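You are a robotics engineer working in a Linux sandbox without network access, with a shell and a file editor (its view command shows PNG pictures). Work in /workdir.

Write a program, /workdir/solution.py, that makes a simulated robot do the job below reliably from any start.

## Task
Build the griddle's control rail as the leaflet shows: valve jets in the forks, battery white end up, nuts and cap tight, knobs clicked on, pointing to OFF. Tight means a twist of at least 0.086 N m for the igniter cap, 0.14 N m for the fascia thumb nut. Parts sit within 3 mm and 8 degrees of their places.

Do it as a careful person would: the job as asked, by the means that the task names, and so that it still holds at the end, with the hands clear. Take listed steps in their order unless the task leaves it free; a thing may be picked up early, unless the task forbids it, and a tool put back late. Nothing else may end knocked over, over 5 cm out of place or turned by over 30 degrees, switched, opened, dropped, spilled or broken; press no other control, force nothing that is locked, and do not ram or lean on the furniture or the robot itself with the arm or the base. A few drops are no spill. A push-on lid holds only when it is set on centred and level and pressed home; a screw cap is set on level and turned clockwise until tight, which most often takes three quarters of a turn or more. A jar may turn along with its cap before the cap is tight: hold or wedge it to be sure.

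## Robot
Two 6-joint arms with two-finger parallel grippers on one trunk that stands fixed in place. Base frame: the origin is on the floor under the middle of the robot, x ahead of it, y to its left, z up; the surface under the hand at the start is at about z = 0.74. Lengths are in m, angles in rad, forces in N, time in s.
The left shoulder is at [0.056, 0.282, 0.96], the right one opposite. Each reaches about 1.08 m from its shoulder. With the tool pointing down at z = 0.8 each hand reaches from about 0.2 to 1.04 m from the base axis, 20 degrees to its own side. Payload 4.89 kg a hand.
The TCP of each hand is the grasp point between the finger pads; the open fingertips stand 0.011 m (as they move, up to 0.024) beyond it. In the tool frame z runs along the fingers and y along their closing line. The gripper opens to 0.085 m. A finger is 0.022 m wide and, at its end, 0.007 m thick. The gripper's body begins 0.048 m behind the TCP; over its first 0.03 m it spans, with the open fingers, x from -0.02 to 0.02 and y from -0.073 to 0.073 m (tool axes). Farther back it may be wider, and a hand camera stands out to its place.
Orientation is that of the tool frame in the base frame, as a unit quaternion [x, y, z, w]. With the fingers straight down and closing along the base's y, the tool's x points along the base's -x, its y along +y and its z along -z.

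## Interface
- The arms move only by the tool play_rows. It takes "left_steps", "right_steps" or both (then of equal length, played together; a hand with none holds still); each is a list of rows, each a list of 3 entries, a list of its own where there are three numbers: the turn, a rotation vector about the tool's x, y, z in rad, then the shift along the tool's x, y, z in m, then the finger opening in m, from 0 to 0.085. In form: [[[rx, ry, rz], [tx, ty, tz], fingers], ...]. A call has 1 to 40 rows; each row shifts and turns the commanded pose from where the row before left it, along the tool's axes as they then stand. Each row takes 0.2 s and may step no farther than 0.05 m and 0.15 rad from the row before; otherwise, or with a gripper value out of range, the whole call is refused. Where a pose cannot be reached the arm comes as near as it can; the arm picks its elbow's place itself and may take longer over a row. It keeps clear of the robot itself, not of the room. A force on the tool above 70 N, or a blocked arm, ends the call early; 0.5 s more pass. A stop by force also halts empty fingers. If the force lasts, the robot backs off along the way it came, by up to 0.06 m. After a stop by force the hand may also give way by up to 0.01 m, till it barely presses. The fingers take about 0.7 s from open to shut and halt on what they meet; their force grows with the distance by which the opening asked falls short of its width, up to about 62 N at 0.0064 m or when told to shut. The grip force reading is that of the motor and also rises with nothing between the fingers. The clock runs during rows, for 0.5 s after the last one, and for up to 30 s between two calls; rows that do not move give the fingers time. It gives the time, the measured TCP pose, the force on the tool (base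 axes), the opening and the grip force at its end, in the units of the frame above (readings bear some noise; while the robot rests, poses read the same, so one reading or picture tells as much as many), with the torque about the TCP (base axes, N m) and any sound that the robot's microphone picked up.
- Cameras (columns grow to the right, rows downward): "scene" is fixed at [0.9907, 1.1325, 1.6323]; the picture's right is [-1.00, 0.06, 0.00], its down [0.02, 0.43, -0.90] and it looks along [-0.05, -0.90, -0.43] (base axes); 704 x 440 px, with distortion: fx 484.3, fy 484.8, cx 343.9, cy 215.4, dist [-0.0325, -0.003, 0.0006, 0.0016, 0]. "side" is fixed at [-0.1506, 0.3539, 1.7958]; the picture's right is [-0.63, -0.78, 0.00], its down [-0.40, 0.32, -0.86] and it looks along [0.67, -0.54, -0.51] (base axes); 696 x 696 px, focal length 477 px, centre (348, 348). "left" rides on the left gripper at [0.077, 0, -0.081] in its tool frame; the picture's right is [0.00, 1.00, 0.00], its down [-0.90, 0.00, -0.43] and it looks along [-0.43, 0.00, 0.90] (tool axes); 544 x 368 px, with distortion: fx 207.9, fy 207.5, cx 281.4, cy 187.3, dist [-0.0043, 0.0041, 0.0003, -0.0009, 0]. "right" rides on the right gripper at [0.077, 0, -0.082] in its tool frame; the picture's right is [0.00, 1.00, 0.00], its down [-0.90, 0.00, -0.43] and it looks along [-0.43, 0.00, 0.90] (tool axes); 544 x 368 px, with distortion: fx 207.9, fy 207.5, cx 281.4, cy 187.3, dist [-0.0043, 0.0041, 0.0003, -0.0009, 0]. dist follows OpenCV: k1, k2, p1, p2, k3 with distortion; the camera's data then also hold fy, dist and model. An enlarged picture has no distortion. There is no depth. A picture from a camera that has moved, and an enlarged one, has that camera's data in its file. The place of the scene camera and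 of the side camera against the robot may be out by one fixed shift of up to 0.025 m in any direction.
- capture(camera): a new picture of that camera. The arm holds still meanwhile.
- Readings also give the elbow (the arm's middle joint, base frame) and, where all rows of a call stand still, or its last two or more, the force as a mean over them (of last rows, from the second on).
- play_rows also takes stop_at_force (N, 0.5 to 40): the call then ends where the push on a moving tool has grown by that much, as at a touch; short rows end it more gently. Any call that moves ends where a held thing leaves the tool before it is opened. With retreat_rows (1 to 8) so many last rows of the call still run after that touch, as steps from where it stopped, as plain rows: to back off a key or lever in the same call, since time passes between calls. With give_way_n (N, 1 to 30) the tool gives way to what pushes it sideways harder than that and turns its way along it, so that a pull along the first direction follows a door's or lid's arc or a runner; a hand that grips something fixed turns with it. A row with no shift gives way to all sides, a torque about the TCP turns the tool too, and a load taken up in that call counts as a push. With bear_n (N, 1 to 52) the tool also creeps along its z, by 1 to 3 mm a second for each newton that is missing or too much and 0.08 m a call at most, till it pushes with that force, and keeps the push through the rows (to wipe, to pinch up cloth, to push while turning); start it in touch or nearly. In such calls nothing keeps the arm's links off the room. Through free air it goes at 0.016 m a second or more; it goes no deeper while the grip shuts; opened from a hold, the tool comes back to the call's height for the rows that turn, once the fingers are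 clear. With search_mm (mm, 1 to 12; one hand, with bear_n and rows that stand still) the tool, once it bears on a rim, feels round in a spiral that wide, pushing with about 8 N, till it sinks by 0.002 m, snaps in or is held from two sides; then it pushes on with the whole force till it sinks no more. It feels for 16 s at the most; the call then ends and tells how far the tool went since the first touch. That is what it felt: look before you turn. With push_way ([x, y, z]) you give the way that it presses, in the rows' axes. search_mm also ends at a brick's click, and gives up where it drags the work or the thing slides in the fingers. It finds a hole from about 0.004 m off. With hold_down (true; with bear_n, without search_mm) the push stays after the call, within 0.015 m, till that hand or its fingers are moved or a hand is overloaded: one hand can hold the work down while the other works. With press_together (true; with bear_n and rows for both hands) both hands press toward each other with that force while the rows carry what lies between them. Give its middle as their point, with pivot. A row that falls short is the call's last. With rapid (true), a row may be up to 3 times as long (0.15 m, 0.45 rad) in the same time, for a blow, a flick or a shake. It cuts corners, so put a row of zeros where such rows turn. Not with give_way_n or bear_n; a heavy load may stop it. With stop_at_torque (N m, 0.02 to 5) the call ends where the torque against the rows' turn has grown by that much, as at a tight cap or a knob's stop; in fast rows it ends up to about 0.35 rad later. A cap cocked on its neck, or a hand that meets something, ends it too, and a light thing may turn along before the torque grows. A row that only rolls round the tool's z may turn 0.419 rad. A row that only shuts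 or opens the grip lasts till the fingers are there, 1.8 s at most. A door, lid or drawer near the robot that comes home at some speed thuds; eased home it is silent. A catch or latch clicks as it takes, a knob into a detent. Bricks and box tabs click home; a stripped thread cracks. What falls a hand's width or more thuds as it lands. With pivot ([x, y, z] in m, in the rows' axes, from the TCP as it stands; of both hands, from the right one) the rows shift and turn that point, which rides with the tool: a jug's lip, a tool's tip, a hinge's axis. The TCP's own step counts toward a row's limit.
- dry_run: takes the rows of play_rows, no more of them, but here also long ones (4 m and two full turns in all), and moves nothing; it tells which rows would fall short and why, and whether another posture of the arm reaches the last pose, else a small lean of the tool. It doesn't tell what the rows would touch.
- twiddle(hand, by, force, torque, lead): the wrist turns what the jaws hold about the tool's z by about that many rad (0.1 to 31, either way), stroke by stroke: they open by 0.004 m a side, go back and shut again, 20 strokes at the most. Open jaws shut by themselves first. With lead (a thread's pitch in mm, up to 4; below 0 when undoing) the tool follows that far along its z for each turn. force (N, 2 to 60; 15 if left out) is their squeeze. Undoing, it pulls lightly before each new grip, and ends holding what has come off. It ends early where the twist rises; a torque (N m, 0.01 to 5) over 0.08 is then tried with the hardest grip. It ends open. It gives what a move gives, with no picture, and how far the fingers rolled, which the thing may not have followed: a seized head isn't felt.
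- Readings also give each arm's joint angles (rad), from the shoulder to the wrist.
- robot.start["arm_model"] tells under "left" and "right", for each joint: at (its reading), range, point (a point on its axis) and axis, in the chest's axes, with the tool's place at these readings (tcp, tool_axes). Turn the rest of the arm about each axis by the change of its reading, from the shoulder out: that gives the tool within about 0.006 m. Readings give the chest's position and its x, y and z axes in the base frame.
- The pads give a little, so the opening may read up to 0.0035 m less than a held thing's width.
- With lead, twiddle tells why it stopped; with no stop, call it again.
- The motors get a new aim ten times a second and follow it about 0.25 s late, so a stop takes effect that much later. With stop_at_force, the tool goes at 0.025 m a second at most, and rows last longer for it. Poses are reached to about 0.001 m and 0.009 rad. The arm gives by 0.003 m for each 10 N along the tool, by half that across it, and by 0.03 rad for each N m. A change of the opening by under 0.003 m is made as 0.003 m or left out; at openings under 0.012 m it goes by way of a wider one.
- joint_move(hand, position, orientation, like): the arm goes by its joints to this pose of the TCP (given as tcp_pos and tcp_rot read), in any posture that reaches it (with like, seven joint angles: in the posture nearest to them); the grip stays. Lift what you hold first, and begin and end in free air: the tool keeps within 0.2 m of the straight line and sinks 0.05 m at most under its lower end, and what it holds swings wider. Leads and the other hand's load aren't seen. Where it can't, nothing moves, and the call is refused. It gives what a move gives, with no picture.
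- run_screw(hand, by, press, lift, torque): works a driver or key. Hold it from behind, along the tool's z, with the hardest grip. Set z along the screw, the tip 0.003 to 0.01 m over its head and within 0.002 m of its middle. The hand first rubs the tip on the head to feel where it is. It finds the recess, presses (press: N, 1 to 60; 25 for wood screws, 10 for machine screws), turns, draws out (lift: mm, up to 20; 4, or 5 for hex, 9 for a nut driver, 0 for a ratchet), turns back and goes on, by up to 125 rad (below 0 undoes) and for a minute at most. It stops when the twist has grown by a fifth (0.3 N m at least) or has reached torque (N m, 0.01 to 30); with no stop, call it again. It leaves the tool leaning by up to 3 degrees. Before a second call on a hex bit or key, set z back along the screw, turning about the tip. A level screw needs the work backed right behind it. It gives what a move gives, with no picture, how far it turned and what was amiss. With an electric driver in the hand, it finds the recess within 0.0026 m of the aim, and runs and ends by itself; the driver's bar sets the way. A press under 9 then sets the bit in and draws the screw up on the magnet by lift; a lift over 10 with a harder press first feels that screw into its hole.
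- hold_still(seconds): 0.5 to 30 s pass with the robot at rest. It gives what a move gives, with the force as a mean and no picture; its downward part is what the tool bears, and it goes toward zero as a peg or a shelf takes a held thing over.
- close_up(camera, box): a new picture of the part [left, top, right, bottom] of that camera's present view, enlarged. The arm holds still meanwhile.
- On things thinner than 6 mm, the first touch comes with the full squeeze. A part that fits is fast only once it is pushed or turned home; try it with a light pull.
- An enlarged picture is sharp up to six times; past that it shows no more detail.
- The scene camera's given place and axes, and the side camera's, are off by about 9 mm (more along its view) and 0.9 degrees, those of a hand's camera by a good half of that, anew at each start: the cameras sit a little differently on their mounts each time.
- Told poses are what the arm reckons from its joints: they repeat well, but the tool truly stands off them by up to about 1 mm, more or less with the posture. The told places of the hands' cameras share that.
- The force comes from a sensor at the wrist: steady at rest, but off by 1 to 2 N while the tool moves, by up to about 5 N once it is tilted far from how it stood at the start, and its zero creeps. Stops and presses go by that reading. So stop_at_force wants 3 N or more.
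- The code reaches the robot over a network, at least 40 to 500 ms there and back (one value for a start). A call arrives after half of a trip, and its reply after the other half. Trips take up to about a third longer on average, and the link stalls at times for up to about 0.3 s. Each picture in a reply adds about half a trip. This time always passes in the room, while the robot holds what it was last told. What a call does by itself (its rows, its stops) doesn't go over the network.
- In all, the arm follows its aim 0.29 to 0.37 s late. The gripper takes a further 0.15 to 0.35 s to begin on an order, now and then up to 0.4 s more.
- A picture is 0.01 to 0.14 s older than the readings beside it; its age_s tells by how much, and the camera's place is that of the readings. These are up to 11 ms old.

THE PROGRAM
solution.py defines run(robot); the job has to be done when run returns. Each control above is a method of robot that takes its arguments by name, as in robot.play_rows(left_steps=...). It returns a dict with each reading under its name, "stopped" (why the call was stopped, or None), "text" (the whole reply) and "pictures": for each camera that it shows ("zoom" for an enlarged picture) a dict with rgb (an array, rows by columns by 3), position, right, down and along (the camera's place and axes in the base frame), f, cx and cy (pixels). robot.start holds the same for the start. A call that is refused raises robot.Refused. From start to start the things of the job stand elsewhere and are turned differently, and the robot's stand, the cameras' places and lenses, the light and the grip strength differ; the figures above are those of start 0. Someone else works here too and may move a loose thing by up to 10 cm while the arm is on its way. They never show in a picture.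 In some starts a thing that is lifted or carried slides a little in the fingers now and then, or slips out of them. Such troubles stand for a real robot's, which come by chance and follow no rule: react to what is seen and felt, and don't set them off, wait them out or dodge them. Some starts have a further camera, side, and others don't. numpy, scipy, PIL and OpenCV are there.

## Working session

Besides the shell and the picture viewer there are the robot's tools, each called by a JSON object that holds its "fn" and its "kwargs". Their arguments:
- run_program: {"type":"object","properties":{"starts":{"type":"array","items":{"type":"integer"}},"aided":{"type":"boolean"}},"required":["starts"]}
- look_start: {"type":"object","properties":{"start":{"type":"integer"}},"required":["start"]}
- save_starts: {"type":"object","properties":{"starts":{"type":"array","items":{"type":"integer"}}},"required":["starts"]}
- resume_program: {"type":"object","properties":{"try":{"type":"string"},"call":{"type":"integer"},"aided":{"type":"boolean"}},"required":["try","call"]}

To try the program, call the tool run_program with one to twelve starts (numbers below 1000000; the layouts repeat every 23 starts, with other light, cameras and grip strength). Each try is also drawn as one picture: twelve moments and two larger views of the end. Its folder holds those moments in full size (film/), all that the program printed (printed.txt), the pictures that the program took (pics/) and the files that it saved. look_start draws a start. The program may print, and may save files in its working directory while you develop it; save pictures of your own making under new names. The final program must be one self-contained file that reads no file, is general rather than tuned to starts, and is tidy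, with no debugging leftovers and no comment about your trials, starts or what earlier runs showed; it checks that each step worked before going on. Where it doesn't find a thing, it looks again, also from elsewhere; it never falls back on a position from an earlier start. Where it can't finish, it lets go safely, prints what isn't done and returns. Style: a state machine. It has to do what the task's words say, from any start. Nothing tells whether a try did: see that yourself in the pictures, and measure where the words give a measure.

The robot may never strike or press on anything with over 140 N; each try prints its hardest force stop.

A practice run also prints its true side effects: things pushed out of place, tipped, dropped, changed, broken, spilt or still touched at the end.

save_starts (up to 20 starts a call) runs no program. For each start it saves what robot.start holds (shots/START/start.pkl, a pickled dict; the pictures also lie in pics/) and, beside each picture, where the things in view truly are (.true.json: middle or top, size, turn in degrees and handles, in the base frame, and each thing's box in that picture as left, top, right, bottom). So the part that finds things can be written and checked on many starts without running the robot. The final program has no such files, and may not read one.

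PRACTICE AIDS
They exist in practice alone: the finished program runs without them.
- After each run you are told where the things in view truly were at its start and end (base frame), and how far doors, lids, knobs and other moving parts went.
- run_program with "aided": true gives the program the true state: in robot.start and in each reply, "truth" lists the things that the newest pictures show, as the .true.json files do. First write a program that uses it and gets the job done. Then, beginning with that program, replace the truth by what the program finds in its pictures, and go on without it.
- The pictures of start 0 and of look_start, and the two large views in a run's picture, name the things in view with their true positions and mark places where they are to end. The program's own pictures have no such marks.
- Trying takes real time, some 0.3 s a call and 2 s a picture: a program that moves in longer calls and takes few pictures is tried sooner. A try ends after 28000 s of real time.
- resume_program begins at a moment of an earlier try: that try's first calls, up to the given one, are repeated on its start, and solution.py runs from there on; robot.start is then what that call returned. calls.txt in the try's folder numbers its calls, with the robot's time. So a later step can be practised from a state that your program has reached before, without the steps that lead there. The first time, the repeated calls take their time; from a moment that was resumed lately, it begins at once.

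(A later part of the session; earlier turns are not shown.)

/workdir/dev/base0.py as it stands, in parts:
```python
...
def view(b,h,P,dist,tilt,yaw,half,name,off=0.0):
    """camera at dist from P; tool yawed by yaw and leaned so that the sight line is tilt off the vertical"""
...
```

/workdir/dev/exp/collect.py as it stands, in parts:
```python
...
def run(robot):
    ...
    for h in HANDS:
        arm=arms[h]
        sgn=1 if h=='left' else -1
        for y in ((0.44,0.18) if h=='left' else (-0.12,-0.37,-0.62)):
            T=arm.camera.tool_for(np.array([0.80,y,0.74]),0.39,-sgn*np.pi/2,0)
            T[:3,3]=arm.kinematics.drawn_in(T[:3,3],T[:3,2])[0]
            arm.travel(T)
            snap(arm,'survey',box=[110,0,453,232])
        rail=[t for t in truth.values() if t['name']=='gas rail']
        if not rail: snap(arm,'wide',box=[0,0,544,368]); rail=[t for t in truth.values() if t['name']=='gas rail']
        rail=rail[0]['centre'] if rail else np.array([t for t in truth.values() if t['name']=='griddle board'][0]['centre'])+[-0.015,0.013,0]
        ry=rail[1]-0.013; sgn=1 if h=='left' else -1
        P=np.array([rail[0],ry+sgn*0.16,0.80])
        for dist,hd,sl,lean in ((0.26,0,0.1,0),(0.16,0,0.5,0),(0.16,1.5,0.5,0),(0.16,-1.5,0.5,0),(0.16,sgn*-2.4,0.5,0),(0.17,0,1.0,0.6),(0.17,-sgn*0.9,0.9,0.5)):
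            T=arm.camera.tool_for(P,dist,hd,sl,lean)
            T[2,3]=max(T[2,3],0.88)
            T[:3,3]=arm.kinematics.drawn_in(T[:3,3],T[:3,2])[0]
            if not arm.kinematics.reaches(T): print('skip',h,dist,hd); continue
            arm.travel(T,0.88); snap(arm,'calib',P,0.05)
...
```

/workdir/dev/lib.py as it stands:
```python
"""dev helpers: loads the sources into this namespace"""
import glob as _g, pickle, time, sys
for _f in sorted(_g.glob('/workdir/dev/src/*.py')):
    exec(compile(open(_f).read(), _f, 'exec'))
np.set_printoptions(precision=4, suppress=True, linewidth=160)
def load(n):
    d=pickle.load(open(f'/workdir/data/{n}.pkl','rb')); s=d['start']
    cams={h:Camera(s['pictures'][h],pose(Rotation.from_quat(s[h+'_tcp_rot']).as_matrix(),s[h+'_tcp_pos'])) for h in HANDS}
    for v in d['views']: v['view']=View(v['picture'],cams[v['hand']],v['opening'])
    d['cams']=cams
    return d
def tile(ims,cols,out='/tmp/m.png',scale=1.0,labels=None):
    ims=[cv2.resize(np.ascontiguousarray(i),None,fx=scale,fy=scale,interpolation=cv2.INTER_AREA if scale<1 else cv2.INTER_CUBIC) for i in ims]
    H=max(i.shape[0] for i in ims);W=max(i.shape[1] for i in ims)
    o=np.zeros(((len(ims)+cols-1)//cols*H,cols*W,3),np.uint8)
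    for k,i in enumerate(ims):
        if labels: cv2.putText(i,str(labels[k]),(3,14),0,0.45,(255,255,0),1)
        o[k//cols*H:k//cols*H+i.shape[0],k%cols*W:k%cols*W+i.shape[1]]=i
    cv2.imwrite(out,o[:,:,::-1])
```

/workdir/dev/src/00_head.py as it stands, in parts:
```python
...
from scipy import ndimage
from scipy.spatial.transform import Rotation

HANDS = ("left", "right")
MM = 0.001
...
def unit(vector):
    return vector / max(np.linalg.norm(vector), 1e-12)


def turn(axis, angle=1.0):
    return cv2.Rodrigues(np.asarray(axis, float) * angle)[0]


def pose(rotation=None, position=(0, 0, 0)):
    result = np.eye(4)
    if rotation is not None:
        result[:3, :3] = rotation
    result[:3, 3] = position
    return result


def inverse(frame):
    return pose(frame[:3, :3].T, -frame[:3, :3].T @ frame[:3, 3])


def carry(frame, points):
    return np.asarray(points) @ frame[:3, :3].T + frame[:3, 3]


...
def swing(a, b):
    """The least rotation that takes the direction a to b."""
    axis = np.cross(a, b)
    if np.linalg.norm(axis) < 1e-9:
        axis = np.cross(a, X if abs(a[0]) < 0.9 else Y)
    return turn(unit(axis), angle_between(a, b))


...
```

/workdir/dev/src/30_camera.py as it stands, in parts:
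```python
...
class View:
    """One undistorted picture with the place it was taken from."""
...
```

View /tmp/m.png

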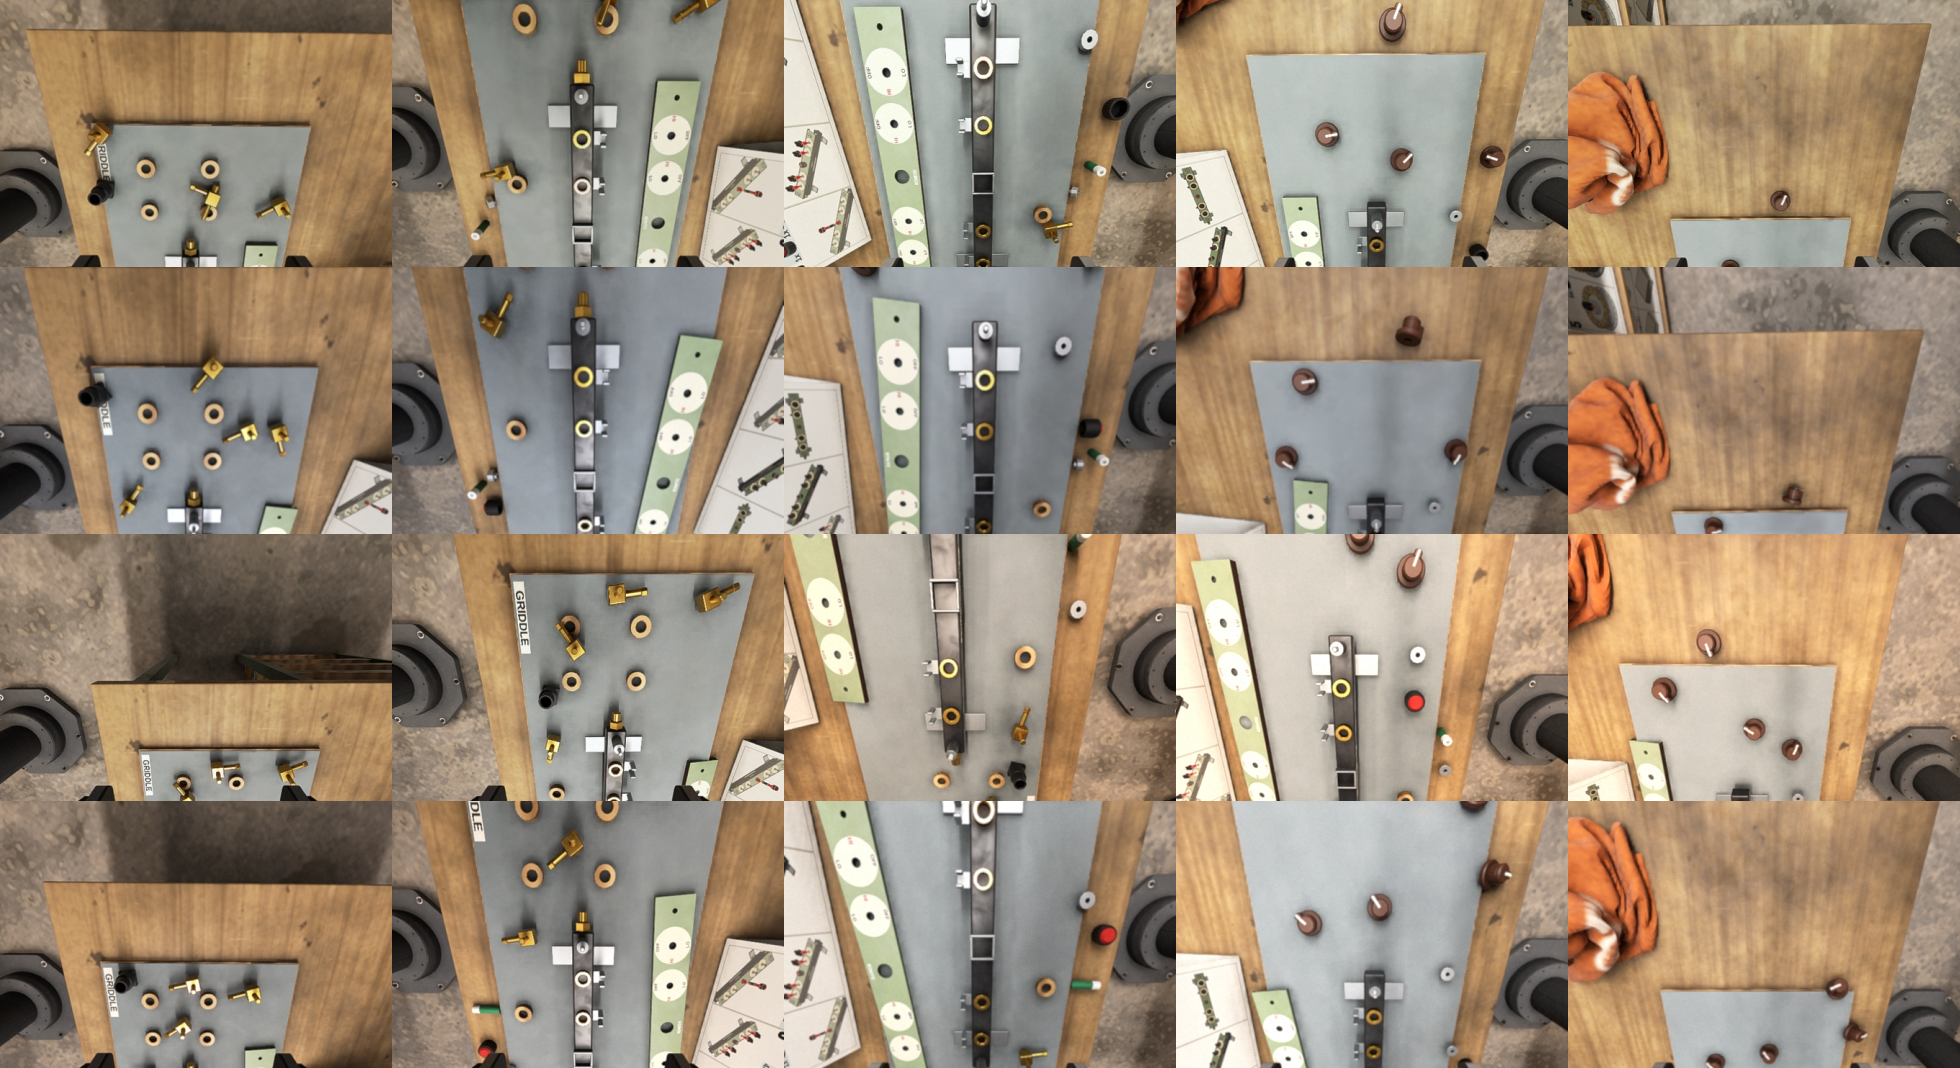

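```bash
cd /workdir; sed -i 's/^from scipy.spatial.transform import Rotation/from scipy.spatial import ConvexHull\nfrom scipy.spatial.transform import Rotation/' dev/src/00_head.py
cat > dev/src/20_shapes.py <<'EOF'

# --------------------------------------------------------------------------
# Shapes: unions of convex solids, with points along their edges and on their faces
# --------------------------------------------------------------------------

def sphere_points(count):
    index = np.arange(count) + 0.5
    height, angle = 1 - 2 * index / count, np.pi * (1 + 5 ** 0.5) * index
    radius = np.sqrt(1 - height ** 2)
    return np.column_stack([radius * np.cos(angle), radius * np.sin(angle), height])


def circle_points(count):
    angle = 2 * np.pi * (np.arange(count) + 0.5) / count
    return np.column_stack([np.cos(angle), np.sin(angle), np.zeros(count)])


def along_line(a, b, spacing):
    count = max(1, int(round(np.linalg.norm(b - a) / spacing)))
    return a + np.outer((np.arange(count) + 0.5) / count, b - a)


@dataclass
class Solid:
    corners: np.ndarray
    material: str
    outlined: bool = True


@dataclass
class Mark:
    """Lines on a surface: the rim of a bore or the border of a colour."""
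    points: np.ndarray
    tangents: np.ndarray
    normals: np.ndarray


def lathe(material, *profile, at=(0, 0, 0), axis=Z, sides=24, outlined=True):
    """A round solid from (height, radius) pairs."""
    corners = np.vstack([radius * circle_points(sides) + height * Z for height, radius in profile])
    return Solid((corners @ swing(Z, axis).T + at) * MM, material, outlined)


def block(material, x, y, z, bevel=0.0, outlined=True):
    """A box from its three (low, high) spans."""
    middle, half = np.mean([x, y, z], axis=1), np.ptp([x, y, z], axis=1) / 2
    signs = np.array(list(itertools.product((-1, 1), repeat=3)))
    halves = [half - bevel * (1 - axis) for axis in np.eye(3)] if bevel else [half]
    return Solid(np.vstack([middle + signs * h for h in halves]) * MM, material, outlined)


def rim(radius, at, facing=Z):
    """A circle on a level face, or, where facing is None, a band round an upright wall."""
    outward = circle_points(max(16, int(3 * radius)))
    normals = outward if facing is None else np.tile(facing, (len(outward), 1))
    return Mark((radius * outward + at) * MM, np.cross(Z, outward), normals)


def stroke(a, b, facing=Z, spacing=1.5):
    a, b = np.array(a, float), np.array(b, float)
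    points = along_line(a, b, spacing)
    return Mark(points * MM, np.tile(unit(b - a), (len(points), 1)), np.tile(facing, (len(points), 1)))


class Shape:
    SHRINK = 0.15 * MM

    def __init__(self, *pieces, spacing=1.5):
        self.pieces = pieces
        self.solids = [p for p in pieces if isinstance(p, Solid)]
        planes, edges, faces = [], [], []
        for solid in self.solids:
            hull = ConvexHull(solid.corners)
            planes.append(np.unique(hull.equations.round(7), axis=0))
            faces += self._face_samples(solid, hull, spacing * MM)
            if solid.outlined:
                edges += self._edge_samples(hull, spacing * MM)
        edges += [np.hstack([m.points, m.tangents, m.normals, m.normals, np.ones((len(m.points), 1))])
                  for m in pieces if isinstance(m, Mark)]
        self.planes = np.vstack(planes)
        self.firsts = np.cumsum([0] + [len(p) for p in planes[:-1]])
        self.corners = np.vstack([s.corners for s in self.solids])
        self.centre = (self.corners.min(0) + self.corners.max(0)) / 2
        self.radius = np.linalg.norm(self.corners - self.centre, axis=1).max()
        edges = np.vstack(edges + [np.empty((0, 13))])
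        edges = edges[~self.contains(edges[:, :3])]
        self.edge_points, self.tangents, self.sides_a, self.sides_b = np.split(edges[:, :12], 4, axis=1)
        self.creased = edges[:, 12] > 0
        faces = np.vstack(faces)
        faces = faces[~self.contains(faces[:, :3] + 0.3 * MM * faces[:, 3:6])]
        self.face_points, self.face_normals, self.face_materials = faces[:, :3], faces[:, 3:6], faces[:, 6].astype(int)
        self._aspects = {}

    @staticmethod
    def _edge_samples(hull, spacing):
        samples = []
        for face, neighbours in enumerate(hull.neighbors):
            for corner, other in enumerate(neighbours):
                side_a, side_b = hull.equations[face, :3], hull.equations[other, :3]
                if other > face and side_a @ side_b < 0.99999:
                    a, b = hull.points[np.delete(hull.simplices[face], corner)]
                    points = along_line(a, b, spacing)
                    rest = np.concatenate([unit(b - a), side_a, side_b, [side_a @ side_b < 0.85]])
                    if np.linalg.norm(b - a) > 0.45 * spacing:
                        samples.append(np.hstack([points, np.tile(rest, (len(points), 1))]))
        return samples

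    @staticmethod
    def _face_samples(solid, hull, spacing):
        triangles = hull.points[hull.simplices]
        areas = np.linalg.norm(np.cross(triangles[:, 1] - triangles[:, 0], triangles[:, 2] - triangles[:, 0]), axis=1)
        count = int(areas.sum() / 2 / spacing ** 2) + 1
        index = np.arange(count)
        chosen = np.searchsorted(np.cumsum(areas) / areas.sum(), (index + 0.5) / count)
        root, share = np.sqrt(index * 0.7548777 % 1), index * 0.5698403 % 1
        weights = np.column_stack([1 - root, root * (1 - share), root * share])
        points = np.einsum("nk,nkd->nd", weights, triangles[chosen])
        return [np.column_stack([points, hull.equations[chosen, :3], np.full(count, MATERIALS.index(solid.material))])]

    def depths(self, points):
        """How far each point lies outside the nearest solid, by its planes; below zero inside."""
        heights = points @ self.planes[:, :3].T + self.planes[:, 3]
        return np.maximum.reduceat(heights, self.firsts, axis=1).min(axis=1) if len(points) else np.empty(0)

    def contains(self, points):
        return self.depths(points) < -self.SHRINK

    def hides(self, points, eye):
        """Whether the line from each point to the eye passes through the shape."""
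        hidden = np.zeros(len(points), bool)
        rays = eye - points
        nearest = np.clip(np.sum((self.centre - points) * rays, axis=1) / np.sum(rays ** 2, axis=1), 0, 1)
        near = np.linalg.norm(points + nearest[:, None] * rays - self.centre, axis=1) < self.radius
        if near.any():
            start = (points[near] @ self.planes[:, :3].T + self.planes[:, 3] + self.SHRINK).astype(np.float32)
            rate = (rays[near] @ self.planes[:, :3].T).astype(np.float32)
            rate[np.abs(rate) < 1e-9] = 1e-9
            crossing = -start / rate
            enter = np.maximum.reduceat(np.where(rate < 0, crossing, 0), self.firsts, axis=1)
            leave = np.minimum.reduceat(np.where(rate > 0, crossing, 1), self.firsts, axis=1)
            hidden[near] = (np.maximum(enter, 0) < np.minimum(leave, 1)).any(axis=1)
        return hidden

    def seen_edges(self, eye):
        """The edge samples that an eye, given in the shape's frame, sees, and which of them are outline."""
        rays = eye - self.edge_points
        front_a, front_b = np.sum(rays * self.sides_a, axis=1) > 0, np.sum(rays * self.sides_b, axis=1) > 0
        outline = front_a != front_b
        index = np.flatnonzero(outline | (self.creased & front_a))
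        index = index[~self.hides(self.edge_points[index], eye)]
        return index, outline[index]

    def seen_faces(self, eye, most=400):
        """Face samples that an eye sees, as dense as they would lie in its picture."""
        rays = eye - self.face_points
        facing = np.sum(rays * self.face_normals, axis=1) / np.linalg.norm(rays, axis=1)
        index = np.flatnonzero(facing > 0.15 + 0.85 * (np.arange(len(rays)) * 0.618034 % 1))
        index = index[::len(index) // most + 1]
        return index[~self.hides(self.face_points[index], eye)]

EOF
cat > dev/src/15_materials.py <<'EOF'

# --------------------------------------------------------------------------
# Materials
# --------------------------------------------------------------------------

MATERIALS = ["mat", "wood", "brass", "black", "red", "brown", "green", "white", "steel", "sage", "beech", "other"]

EOF
cat > dev/src/30_camera.py.new <<'EOF'
EOF
rm dev/src/30_camera.py.new
cat >> dev/src/30_camera.py <<'EOF'
        self.tones = cv2.GaussianBlur(np.log(self.rgb.astype(np.float32) + 24), (0, 0), 0.7)
        self.blockers = [(gripper_shape(opening), self.tool)]

    @property
    def frame(self):
        return self.told @ self.camera.correction

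    @property
    def eye(self):
        return self.frame[:3, 3]

    def project(self, points):
        """Pixels and depths of points in the base frame."""
        local = carry(inverse(self.frame), points)
        depth = np.maximum(local[..., 2], 1e-3)
        return self.middle + self.focal * local[..., :2] / depth[..., None], depth

    def on_level(self, pixels, level):
        """Where the pixels' lines of sight meet a level plane."""
        pixels = np.asarray(pixels, float)
        rays = np.concatenate([(pixels - self.middle) / self.focal, np.ones(pixels.shape[:-1] + (1,))], axis=-1)
        rays = rays @ self.frame[:3, :3].T
        return self.eye + rays * (level - self.eye[2]) / np.minimum(rays[..., 2:], -1e-3)

    def shows(self, points, border=3, others=()):
        """Whether points lie in the picture and behind neither the gripper nor other things."""
        pixels, _ = self.project(points)
        shown = np.all((pixels > border) & (pixels < self.size - 1 - border), axis=1)
        for shape, frame in [*self.blockers, *others]:
            back = inverse(frame)
            shown[shown] = ~shape.hides(carry(back, points[shown]), carry(back, self.eye))
        return shown

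    @staticmethod
    def sample(image, pixels):
        pixels = np.asarray(pixels, np.float32)
        grid = pixels if pixels.ndim == 3 else pixels[None]
        values = cv2.remap(image, grid[..., 0], grid[..., 1], cv2.INTER_LINEAR, borderMode=cv2.BORDER_REPLICATE)
        return values if pixels.ndim == 3 else values[0]

EOF
cat > dev/src/40_fit.py <<'EOF'

# --------------------------------------------------------------------------
# Fitting shapes to the edges in pictures
# --------------------------------------------------------------------------

FAINT_EDGE = 0.012


@dataclass
class Edges:
    """A shape's edge samples in one view, and where the picture's edges lie across them."""
    view: View
    points: np.ndarray
    pixels: np.ndarray
    normals: np.ndarray
    scale: np.ndarray
    outline: np.ndarray
    offsets: np.ndarray = None
    strengths: np.ndarray = None

    @classmethod
    def of(cls, shape, frame, view, others=()):
        index, outline = shape.seen_edges(carry(inverse(frame), view.eye))
        points = carry(frame, shape.edge_points[index])
        pixels, depth = view.project(points)
        runs = view.project(points + MM * shape.tangents[index] @ frame[:3, :3].T)[0] - pixels
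        lengths = np.linalg.norm(runs, axis=1)
        scale = view.focal / depth
        kept = view.shows(points, others=others) & (lengths > 0.3 * MM * scale)
        normals = runs[kept, ::-1] * [1, -1] / lengths[kept, None]
        return cls(view, points[kept], pixels[kept], normals, scale[kept], outline[kept])

    def seek(self, reach, shift=(0, 0)):
        """Finds the likeliest edge within reach of each sample."""
        self.offsets, self.strengths = np.zeros((2, len(self.points)))
        if not len(self.points):
            return self
        span = max(reach * self.scale.mean(), 1.5)
        step = max(0.7, span / 10)
        steps = step * np.arange(-int(span / step) - 3, int(span / step) + 4)
        across = (self.pixels + shift)[:, None] + steps[:, None] * self.normals[:, None]
        along = (self.normals[:, ::-1] * [1, -1])[:, None] * max(1.0, 0.3 * MM * self.scale.mean())
        profile = sum(View.sample(self.view.tones, across + side * along) for side in (-1, 0, 1)) / 3
        slope = np.linalg.norm(profile[:, 2:] - profile[:, :-2], axis=2) / (2 * min(step, 1.2) * np.sqrt(3))
        before, here, after = slope[:, :-2], slope[:, 1:-1], slope[:, 2:]
        worth = np.where((here >= before) & (here > after) & (here > FAINT_EDGE),
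                         np.sqrt(here) * np.exp(-(steps[2:-2] / span) ** 2), 0)
        rows, best = np.arange(len(worth)), worth.argmax(axis=1)
        before, here, after = before[rows, best], here[rows, best], after[rows, best]
        fine = 0.5 * (before - after) / np.minimum(before - 2 * here + after, -1e-9)
        self.offsets = steps[2:-2][best] + step * np.clip(fine, -0.5, 0.5) + self.normals @ shift
        self.strengths = np.where(worth[rows, best] > 0, here / (here + 3 * FAINT_EDGE), 0)
        return self

    def weights(self, spread):
        """Robust weights, given how far off a true edge may still be."""
        sigma = np.hypot(0.5, spread * self.scale)
        return self.strengths / (sigma ** 2 * (1 + (self.offsets / sigma) ** 2) ** 2)

    def rates(self, frame):
        """How the offsets follow a turn and a shift of the shape, about and along a frame's axes."""
        camera = self.view.frame
        slope = (self.pixels - self.view.middle) / self.view.focal
        pull = np.column_stack([self.normals, -np.sum(self.normals * slope, axis=1)]) * self.scale[:, None]
        pull = pull @ camera[:3, :3].T @ frame[:3, :3]
        return np.hstack([np.cross(carry(inverse(frame), self.points), pull), pull])

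    def support(self):
        """For each sample, how well an edge bears it out, from 0 to 1."""
        sigma = np.hypot(0.9, 0.3 * MM * self.scale)
        return np.minimum(1, 1.6 * self.strengths) * np.exp(-0.5 * (self.offsets / sigma) ** 2)


def twisted(twist):
    return pose(turn(twist[:3]), twist[3:])


def slack(tilt, yaw, across, height):
    """How far a pose may be from its guess: radians about, and metres along, the axes of its frame."""
    return np.array([tilt, tilt, yaw, across, across, height])


FREE = slack(0.5, 0.5, 0.02, 0.02)
EDGE_TRUST = 0.1


def fit(shape, guess, views, freedom=FREE, reaches=(3, 2, 1.2, 0.8, 0.6), axes=None, others=()):
    """Moves a shape from the guess until its edges lie on those of the views. Reaches are in millimetres."""
    anchor = pose(guess[:3, :3] if axes is None else axes, carry(guess, shape.centre))
    twist, frame = np.zeros(6), guess
    for reach in reaches:
        matches = [Edges.of(shape, frame, view, others).seek(reach * MM) for view in views]
        rates = [m.rates(pose(anchor[:3, :3], carry(frame, shape.centre))) for m in matches]
        for spread in (1.0, 0.5, 0.3):
            matrix, vector = np.diag(freedom ** -2.0), -twist / freedom ** 2
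            for match, rate in zip(matches, rates):
                weighted = rate.T * EDGE_TRUST * match.weights(spread * reach * MM)
                matrix, vector = matrix + weighted @ rate, vector + weighted @ match.offsets
            change = np.linalg.solve(matrix, vector)
            twist = twist + change
            for match, rate in zip(matches, rates):
                match.offsets = match.offsets - rate @ change
        frame = anchor @ twisted(twist) @ inverse(anchor) @ guess
    return frame


def edge_support(shape, frame, views, others=()):
    """The share of a shape's edges that the views bear out; outlines count double."""
    matches = [Edges.of(shape, frame, view, others).seek(0.7 * MM) for view in views]
    weights = np.concatenate([1.0 + m.outline for m in matches])
    return float(np.concatenate([m.support() for m in matches]) @ weights / max(weights.sum(), 30))

EOF
cat > dev/src/25_parts.py <<'EOF'

def gripper_shape(opening):
    return Shape(block("black", (-11, 11), (opening * 500, opening * 500 + 8), (-20, 20), outlined=False),
                 block("black", (-11, 11), (-opening * 500 - 8, -opening * 500), (-20, 20), outlined=False), spacing=6)

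EOF
cat >> dev/lib.py <<'EOF'
def overlay(view,items,zoom=1,others=()):
    im=cv2.resize(view.rgb,None,fx=zoom,fy=zoom,interpolation=cv2.INTER_CUBIC) if zoom!=1 else view.rgb.copy()
    for shape,frame in items:
        e=Edges.of(shape,frame,view,others).seek(0.7*MM)
        for p,s in zip((e.pixels+0.5)*zoom-0.5,e.support()):
            cv2.circle(im,tuple(np.round(p*16).astype(int)),16,(0,255,0) if s>0.5 else (255,0,255),-1,cv2.LINE_AA,4)
    return im
EOF
cat > dev/models0.py <<'EOF'
RAILP=dict(w=13,top=34,bot=9,end=210,s1=85,s2=145,sr=10,sb=6.6,st=44,pw=14.5,pi=12.3,pt=43,py=195,pr=7,ptop=78,sd=2.8,stop=92,fy=168,fw=12,ft=3,
  k0=24,k1=32,ki=5,ko=7.5,kt=62,kb=34)
def rail_shape(q):
    g=type('G',(),q)
    P=[block('black',(-g.w,g.w),(-g.end,g.end),(g.bot,g.top),1.0)]
    for s in (-1,1):
        for y in (g.s1,g.s2):
            P+=[lathe('brass',(g.top,g.sr),(g.st,g.sr),at=(0,s*y,0)),rim(g.sb,(0,s*y,g.st))]
            for t in (-1,1):
                P.append(block('steel',(g.k0,g.k1),sorted((s*y+t*g.ki,s*y+t*g.ko)),(g.kb,g.kt)))
        P+=[lathe('steel',(g.top,g.pr),(g.ptop,g.pr),at=(0,s*g.py,0)),lathe('steel',(g.ptop,g.sd),(g.stop,g.sd),at=(0,s*g.py,0),sides=12),
            block('steel',(-50,50),(s*g.fy-g.fw,s*g.fy+g.fw),(0,g.ft))]
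    P.append(block('steel',(-g.pw,g.pw),(-g.pw,g.pw),(g.top,g.pt)))
    for s in (-1,1):
        P+=[stroke((s*g.pi,-g.pi,g.pt),(s*g.pi,g.pi,g.pt)),stroke((-g.pi,s*g.pi,g.pt),(g.pi,s*g.pi,g.pt))]
    return Shape(*P,spacing=2)
EOF
cat > /tmp/t.py <<'EOF'
import sys; sys.path.insert(0,'/workdir/dev')
from lib import *
exec(open('/workdir/dev/models0.py').read())
d=load(0)
t=time.time();S=rail_shape(RAILP);print(time.time()-t,len(S.edge_points),len(S.planes))
F=pose(None,[0.795,-0.065,0.752])
vs=[v['view'] for v in d['views'] if v['tag']=='calib' and v['hand']=='right']
t=time.time()
tile([overlay(v,[(S,F)]) for v in vs[:6]],3); print(time.time()-t)
EOF
python3 /tmp/t.py
```

```text
0.10250091552734375 5316 276
0.1298680305480957
```

View /tmp/m.png

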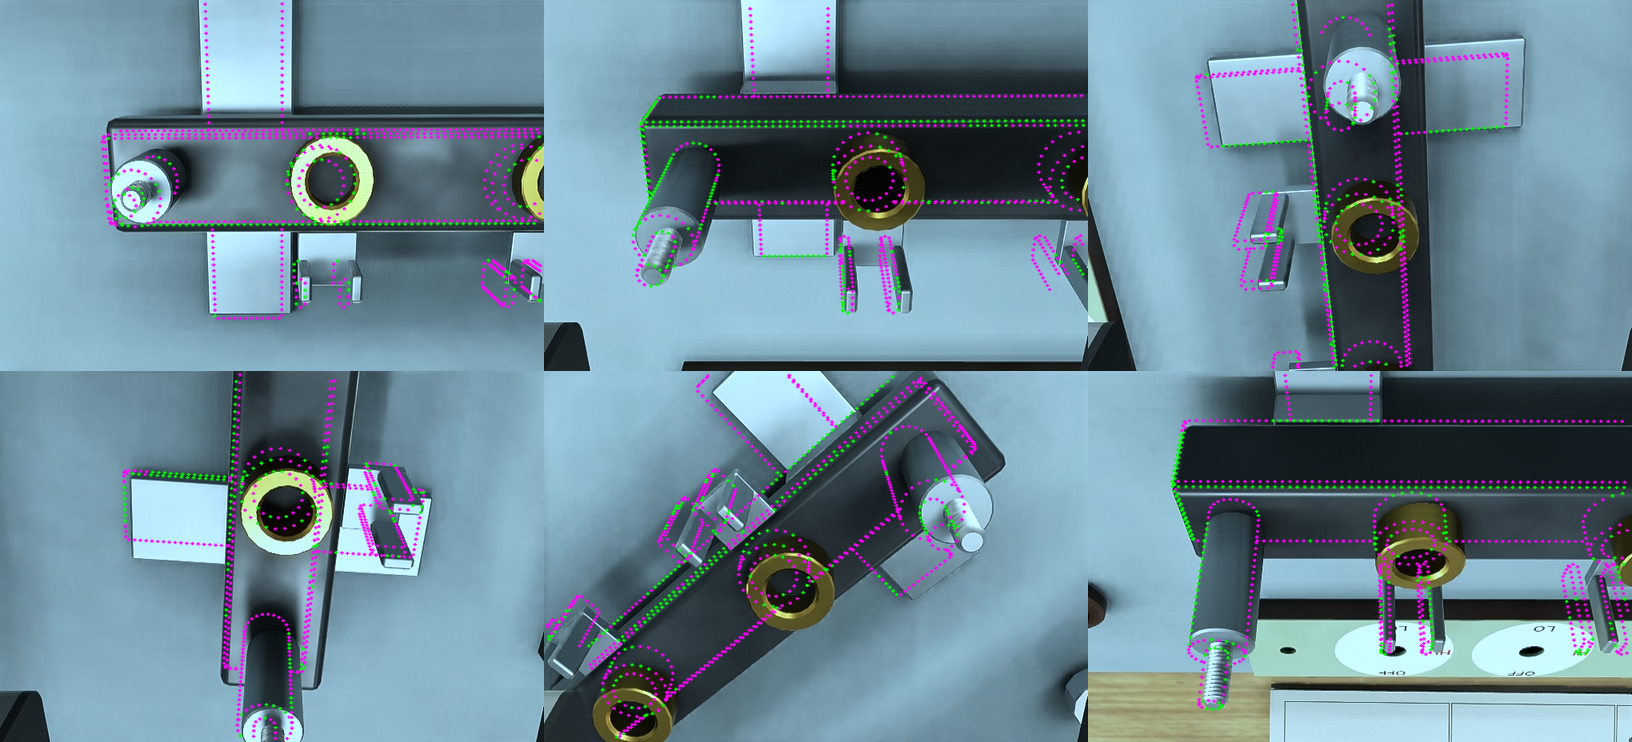

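```bash
cd /workdir; cat > dev/dimfit.py <<'EOF'
from lib import *
from scipy.spatial import cKDTree
def dim_rates(build,q,keys):
    S=build(q); D=[]
    for k in keys:
        S2=build({**q,k:q[k]+0.01})
        A=np.hstack([S.edge_points,S.tangents**2*1e-3]);B=np.hstack([S2.edge_points,S2.tangents**2*1e-3])
        dist,i=cKDTree(B).query(A)
        dd=(S2.edge_points[i]-S.edge_points)/0.01
        dd[dist>0.05e-3]=0
        D.append(dd)
    return S,np.stack(D,-1),cKDTree(S.edge_points)
def joint(build,q,keys,groups,reaches,cams=(),qsig=2.0,verbose=True):
    """groups: list of dict(frame,views,freedom). cams: cameras to be refined"""
    q=dict(q);cams=list(cams); nk=len(keys)
    for g in groups: g.setdefault('tw',np.zeros(6))
    for reach in reaches:
        S,D,tree=dim_rates(build,q,keys)
        n=nk+6*len(groups)+6*len(cams); Ms=[]
        for gi,g in enumerate(groups):
            for v in g['views']:
                m=Edges.of(S,g['frame'],v,g.get('others',())).seek(reach*MM)
                if len(m.points)<5: continue
                r=m.rates(g['frame']); idx=tree.query(carry(inverse(g['frame']),m.points))[1]
                cols=list(range(nk))+list(range(nk+6*gi,nk+6*gi+6)); J=[np.einsum('nd,ndk->nk',r[:,3:],D[idx]),r]
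                if v.camera in cams:
                    c=nk+6*len(groups)+6*cams.index(v.camera); cols+=list(range(c,c+6)); J.append(-m.rates(v.frame))
                Ms.append((m,np.array(cols),np.hstack(J)))
        tot=np.zeros(n)
        pri=np.concatenate([np.full(nk,qsig)]+[g['freedom'] for g in groups]+[[.012]*3+[.005]*3]*len(cams))
        off=np.concatenate([np.zeros(nk)]+[g['tw'] for g in groups]+[np.r_[Rotation.from_matrix(c.correction[:3,:3]).as_rotvec(),c.correction[:3,3]] for c in cams])
        for sp in (1,.6,.35):
            H=np.diag(pri**-2.);b=-(off+tot)/pri**2
            for m,cols,J in Ms:
                W=J.T*0.1*m.weights(sp*reach*MM); H[np.ix_(cols,cols)]+=W@J; b[cols]+=W@m.offsets
            dx=np.linalg.solve(H,b); tot+=dx
            for m,cols,J in Ms: m.offsets=m.offsets-J@dx[cols]
        for i,k in enumerate(keys): q[k]+=tot[i]
        for gi,g in enumerate(groups):
            t=tot[nk+6*gi:nk+6*gi+6]; g['tw']=g['tw']+t; g['frame']=g['frame']@twisted(t)
        for ci,c in enumerate(cams):
            o=nk+6*len(groups)+6*ci; c.correction=c.correction@twisted(tot[o:o+6])
    if verbose: print('support',round(np.mean(np.concatenate([m.support() for m,_,_ in Ms])),3),{k:round(float(v),2) for k,v in q.items()})
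    return q
def rail_truth(d):
    t=[t for t in d['truth'] if t['name']=='gas rail']
    if t: return pose(None,[t[0]['centre'][0],t[0]['centre'][1]-0.013,0.752])
    t=[t for t in d['truth'] if t['name']=='griddle board'][0]
    return pose(None,[t['centre'][0]-0.015,t['centre'][1],0.752])
EOF
cat > /tmp/t.py <<'EOF'
import sys; sys.path.insert(0,'/workdir/dev')
from dimfit import *
exec(open('/workdir/dev/models0.py').read())
q=dict(RAILP,w=15,sr=11.5,sb=7.5,pr=8,s1=80,s2=140,fw=15,fy=165,top=35,st=46,py=195,kt=66,ki=5,ko=7.5,k0=26,k1=32,ptop=77,pw=16,pi=13.5)
D={n:load(n) for n in (0,3,14,17,19,11)}
groups=[];cams=[]
for n,d in D.items():
    for h in HANDS:
        groups.append(dict(frame=rail_truth(d),views=[v['view'] for v in d['views'] if v['tag']=='calib' and v['hand']==h],freedom=slack(.001,.001,.0007,.0005),n=n,h=h)); cams.append(d['cams'][h])
joint(rail_shape,q,['fy'],groups,[9,7,5,4],cams)
keys=[k for k in q if k not in('pw','pi','pt','kb')]
q=joint(rail_shape,q,keys,groups,[4,3,3,2,2,1.5,1.2,1,1,.8,.6,.6],cams)
for g,c in zip(groups,cams):
    print(g['n'],g['h'],len(g['views']),'rail',np.round(g['tw']*1000,2),'cam',np.round(Rotation.from_matrix(c.correction[:3,:3]).as_rotvec(degrees=True),2),np.round(c.correction[:3,3]*1000,1))
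pickle.dump((q,{(g['n'],g['h']):c.correction for g,c in zip(groups,cams)}),open('/workdir/data/cal.pk','wb'))
S=rail_shape(q)
tile([overlay(v,[(S,g['frame'])]) for g in (groups[1],) for v in g['views'][:7]][1:],3)
EOF
time python3 /tmp/t.py
```

```text
support 0.263 {'w': 15.0, 'top': 35.0, 'bot': 9.0, 'end': 210.0, 's1': 80.0, 's2': 140.0, 'sr': 11.5, 'sb': 7.5, 'st': 46.0, 'pw': 16.0, 'pi': 13.5, 'pt': 43.0, 'py': 195.0, 'pr': 8.0, 'ptop': 77.0, 'sd': 2.8, 'stop': 92.0, 'fy': 169.66, 'fw': 15.0, 'ft': 3.0, 'k0': 26.0, 'k1': 32.0, 'ki': 5.0, 'ko': 7.5, 'kt': 66.0, 'kb': 34.0}
support 0.685 {'w': 15.99, 'top': 38.73, 'bot': 15.63, 'end': 209.62, 's1': 79.1, 's2': 144.78, 'sr': 11.94, 'sb': 6.61, 'st': 50.73, 'pw': 16.0, 'pi': 13.5, 'pt': 43.0, 'py': 195.18, 'pr': 8.03, 'ptop': 74.97, 'sd': 2.68, 'stop': 91.15, 'fy': 169.91, 'fw': 14.52, 'ft': 2.86, 'k0': 23.88, 'k1': 32.55, 'ki': 7.19, 'ko': 7.45, 'kt': 65.83, 'kb': 34.0}
0 left 7 rail [-0.12  0.04 -0.06 -0.82 -0.29  0.48] cam [-0.91  0.6   0.56] [-1.7  1.4  1.7]
0 right 7 rail [ 0.27 -0.02 -0.26 -1.16 -1.52 -0.06] cam [-0.27 -0.21 -0.09] [-2.7 -2.   2.3]
3 left 7 rail [ 0.05 -0.17  0.32 -1.47 -1.79  0.17] cam [-0.59  0.19 -0.24] [0.4 2.  4. ]
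3 right 7 rail [ 0.04  0.31 -0.16 -1.04 -1.03 -0.15] cam [0.16 0.22 0.42] [-4.5  0.6 -8.1]
14 left 7 rail [ 0.05  0.16 -0.27  0.85 -0.2  -0.06] cam [ 0.4  -0.02 -0.14] [-0.9 -2.6 -3. ]
14 right 7 rail [-0.12  0.17  0.56  0.62  0.53 -0.15] cam [ 0.04 -0.01  0.43] [-2.2 -3.6  2.3]
17 left 7 rail [-0.51  0.    0.38 -1.5  -0.96 -0.11] cam [-0.74  0.33 -0.18] [-0.6 -0.6 -1.1]
17 right 7 rail [-0.13 -0.01 -0.13 -0.91 -0.25 -0.01] cam [ 0.08  0.08 -0.3 ] [-2.  -0.7  2.1]
19 left 7 rail [-0.24  0.3   0.07  0.03  1.29 -0.12] cam [-0.25 -0.33  0.15] [-0.3  2.7 -7. ]
19 right 7 rail [ 0.03  0.52 -0.06 -0.18  1.13 -0.33] cam [ 0.12 -0.42 -0.27] [-0.2 -3.2  3.3]
11 left 7 rail [ 0.11  0.09 -0.06 -0.34  0.62  0.72] cam [-0.51  0.37 -0.25] [ -0.2   0.5 -13.1]
11 right 7 rail [-0.4   0.1  -0.18 -0.88  0.62  0.  ] cam [-0.57  0.37 -0.2 ] [-0.4 -1.6 -1.9]
real	0m33.678s
user	1m1.909s
sys	0m3.068s
```

View /tmp/m.png

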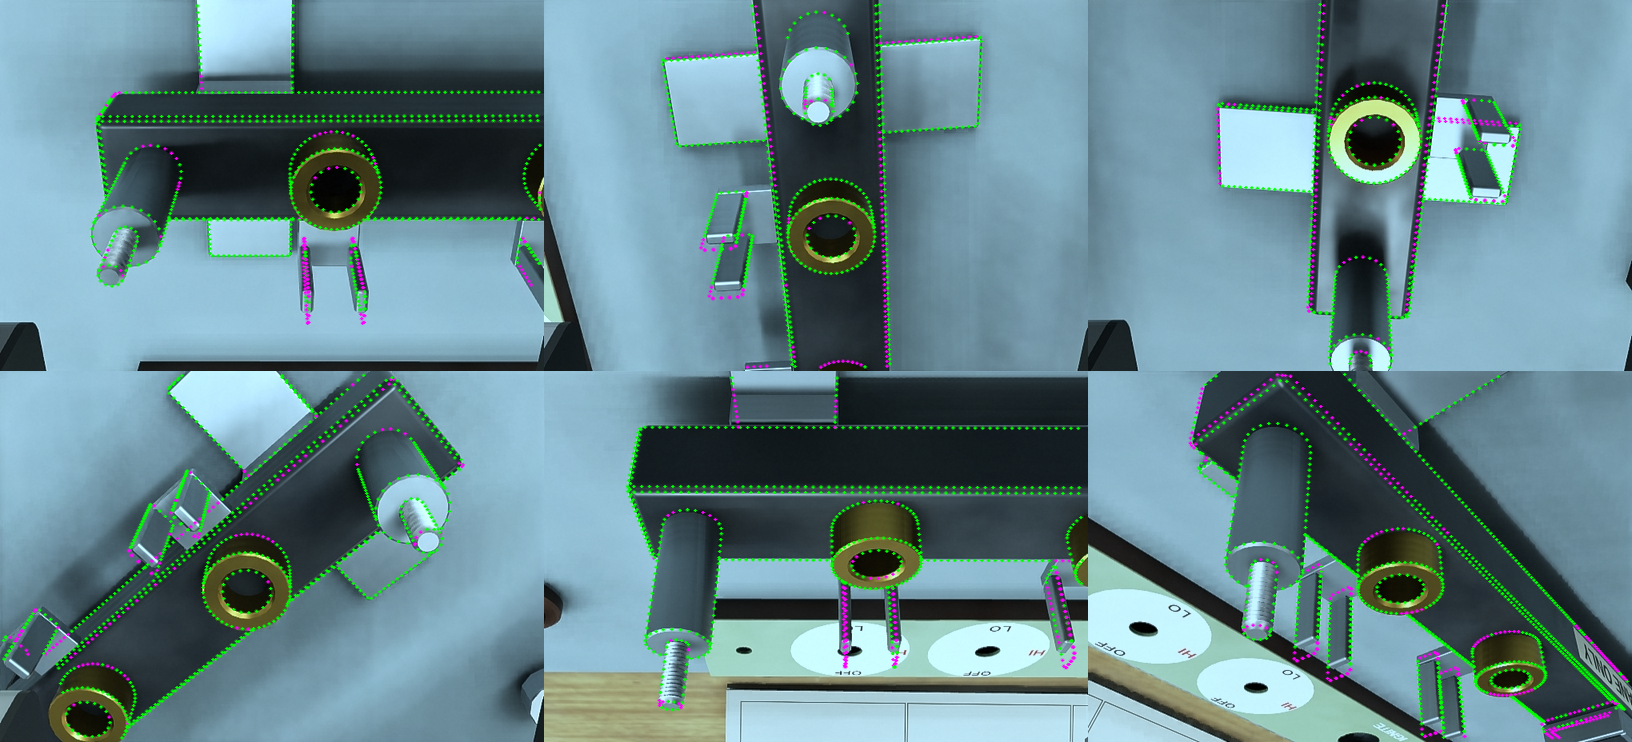

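```bash
cd /workdir; cat >> dev/models0.py <<'EOF'
def G(q): return type('G',(),q)
VALVEP=dict(sr=6,b0=11,b1=35,bw=11,tr=3.5,top=61.5,jz=20,jr=4,j1=32,j2=41,hr=4.7)
def valve_shape(q):
    g=G(q)
    return Shape(lathe('brass',(0,g.sr-.8),(.8,g.sr),(g.b0,g.sr)),block('brass',(-g.bw,g.bw),(-g.bw,g.bw),(g.b0,g.b1),1.0),
      lathe('brass',(g.b1,g.tr),(g.top-.8,g.tr),(g.top,g.tr-.8),sides=16),lathe('brass',(g.bw,g.jr),(g.j1,g.jr),at=(0,0,g.jz),axis=X,sides=16),
      lathe('brass',(g.j1+.5,g.hr),(g.j2,g.hr),at=(0,0,g.jz),axis=X,sides=6))
BARRELP=dict(bw=13.5,b1=12,r1=13,z1=34,r2=10,top=53,bore=7.6)
def barrel_shape(q):
    g=G(q)
    return Shape(block('black',(-g.bw,g.bw),(-g.bw,g.bw),(0,g.b1)),lathe('black',(g.b1,g.r1),(g.z1-.8,g.r1),(g.z1,g.r1-.8)),lathe('black',(g.z1,g.r2),(g.top-.7,g.r2),(g.top,g.r2-.7)),rim(g.bore,(0,0,g.top)))
BATP=dict(r=7.1,wz=36,top=49,nr=2.6,nz=50.3)
def bat_shape(q):
    g=G(q)
    return Shape(lathe('green',(0,g.r),(g.wz,g.r)),lathe('white',(g.wz,g.r),(g.top,g.r)),lathe('steel',(g.top,g.nr),(g.nz,g.nr),sides=12))
CAPP=dict(r=14.2,z1=23,rr=10.5,z2=25.2,r3=7.6,top=28,bore=10.3)
def cap_shape(q):
    g=G(q)
    return Shape(lathe('black',(0,g.r),(g.z1-.8,g.r),(g.z1,g.r-.8)),lathe('red',(g.z1,g.rr),(g.z2,g.rr),(g.top,g.r3)),rim(g.bore,(0,0,0),-Z))
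NUTP=dict(br=6,z0=4,r=10.9,top=14,bore=3.4)
def nut_shape(q):
    g=G(q)
    return Shape(lathe('steel',(0,g.br),(g.z0,g.br)),lathe('steel',(g.z0,g.r),(g.top,g.r)),rim(g.bore,(0,0,g.top)),rim(g.bore,(0,0,0),-Z))
KNOBP=dict(r0=18,z0=6,r1=16,z1=8,r2=12.3,z2=24,r3=10.5,top=25.5,f1=19,fw=4,fz=23,lw=1.4,l1=17.5)
def knob_shape(q):
    g=G(q)
    return Shape(lathe('brown',(0,g.r0),(g.z0,g.r0),(g.z1,g.r1)),lathe('brown',(g.z1,g.r2),(g.z2,g.r2),(g.top,g.r3)),block('brown',(9,g.f1),(-g.fw,g.fw),(g.z1,g.fz),1.2),
      block('white',(0,11.5),(-g.lw,g.lw),(g.top,g.top+.4)),block('white',(12,g.l1),(-g.lw,g.lw),(g.fz,g.fz+.4)),rim(3.7,(0,0,0),-Z))
PM={'gas valve':(valve_shape,VALVEP,0.015),'igniter barrel':(barrel_shape,BARRELP,0),'igniter battery':(bat_shape,BATP,0),'igniter cap':(cap_shape,CAPP,0),'fascia thumb nut':(nut_shape,NUTP,0),'burner knob':(knob_shape,KNOBP,0.0005)}
def upright_truth(t):
    R=turn(Z,np.radians(t['yaw']+90))
    return pose(R,np.array([t['centre'][0],t['centre'][1],t['foot_top_z'][0]])-R@X*PM[t['name']][2])
EOF
cat > /tmp/t.py <<'EOF'
import sys; sys.path.insert(0,'/workdir/dev')
from dimfit import *
exec(open('/workdir/dev/models0.py').read())
q,cal=pickle.load(open('/workdir/data/cal.pk','rb'))
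D={n:load(n) for n in (0,3,14,17,19,11)}
groups=[];cams=[]
for n,d in D.items():
    for h in HANDS:
        d['cams'][h].correction=cal[n,h]; cams.append(d['cams'][h])
        groups.append(dict(frame=rail_truth(d),views=[v['view'] for v in d['views'] if v['tag']=='calib' and v['hand']==h],freedom=slack(.001,.002,.002,.0004),n=n,h=h))
def extra(name):
    out=[]
    for f in sorted(_glob(f'/workdir/runs/005_start0/{name}*.pkl')):
        out.append(View(pickle.load(open(f,'rb')),D[0]['cams']['left' if name in('valve','barrel') else 'right'],0.085))
    return out
from glob import glob as _glob
groups[1]['views']+=extra('rail')
q.update(s1=80,s2=145,ki=5,ko=7.8,kt=63,k0=24,k1=32,fw=15,pw=16.5,pi=14,pt=49,kb=38,top=39,stop=92)
q=joint(rail_shape,q,[k for k in q if k!='kb'],groups,[2,1.5,1.2,1,1,.8,.6,.6],cams)
pickle.dump((q,{(g['n'],g['h']):c.correction for g,c in zip(groups,cams)}),open('/workdir/data/cal.pk','wb'))
ims=[overlay(v,[(rail_shape(q),groups[1]['frame'])]) for v in extra('rail')[3:5]]
for name,short,c0 in (('gas valve','valve',[0.658,0.285]),('igniter barrel','barrel',[0.699,0.148]),('igniter battery','bat',[0.636,0.017]),('igniter cap','cap',[0.608,-0.164]),('fascia thumb nut','nut',[0.67,-0.247]),('burner knob','knob',[0.67,-0.471])):
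    build,p,_=PM[name]; gs=[]
    for n,d in D.items():
        for t in d['truth']:
            if t['name']!=name or t['tilt']!=0: continue
            vs=[v['view'] for v in d['views'] if v['tag']=='part' and v['truth']==t]
            first=n==0 and np.allclose(t['centre'][:2],c0)
            if first: vs=extra(short)
            elif not vs or (n==0 and short=='barrel'): continue
            g=dict(frame=upright_truth(t),views=vs,freedom=slack(.002,.02,.002,.0004))
            gs.insert(0,g) if first else gs.append(g)
    print(name,len(gs)); p=joint(build,p,list(p),gs,[3,2,1.5,1.2,1,.8,.6,.6])
    ims+=[overlay(v,[(build(p),gs[0]['frame'])])[::-1,::-1] for v in (gs[0]['views'][2:4] if short in('valve','barrel') else gs[0]['views'][1:3])][-2 if short in ('valve','barrel','knob','cap') else -1:]
tile(ims,4,scale=.9)
EOF
time python3 /tmp/t.py
```

```text
support 0.735 {'w': 15.68, 'top': 38.99, 'bot': 15.56, 'end': 209.51, 's1': 79.92, 's2': 145.05, 'sr': 11.86, 'sb': 6.57, 'st': 50.88, 'pw': 15.99, 'pi': 13.87, 'pt': 50.91, 'py': 195.13, 'pr': 7.99, 'ptop': 75.03, 'sd': 2.74, 'stop': 91.21, 'fy': 170.03, 'fw': 14.46, 'ft': 3.05, 'k0': 24.46, 'k1': 31.45, 'ki': 5.82, 'ko': 8.69, 'kt': 61.11, 'kb': 38.0}
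gas valve 22
support 0.722 {'sr': 6.33, 'b0': 11.28, 'b1': 32.78, 'bw': 10.58, 'tr': 3.93, 'top': 61.13, 'jz': 17.12, 'jr': 4.38, 'j1': 32.09, 'j2': 40.8, 'hr': 5.01}
igniter barrel 6
support 0.774 {'bw': 12.96, 'b1': 11.8, 'r1': 13.52, 'z1': 34.06, 'r2': 10.52, 'top': 52.8, 'bore': 8.46}
igniter battery 5
support 0.872 {'r': 7.01, 'wz': 35.05, 'top': 47.93, 'nr': 2.42, 'nz': 49.77}
igniter cap 3
support 0.839 {'r': 14.61, 'z1': 22.63, 'rr': 11.12, 'z2': 24.49, 'r3': 8.06, 'top': 27.46, 'bore': 10.3}
fascia thumb nut 10
support 0.835 {'br': 6.74, 'z0': 3.86, 'r': 10.79, 'top': 12.97, 'bore': 3.24}
burner knob 20
support 0.77 {'r0': 17.92, 'z0': 6.45, 'r1': 16.85, 'z1': 8.14, 'r2': 12.07, 'z2': 23.22, 'r3': 10.05, 'top': 25.32, 'f1': 19.43, 'fw': 2.88, 'fz': 23.3, 'lw': 1.63, 'l1': 18.25}
real	0m27.397s
user	0m50.480s
sys	0m1.834s
```

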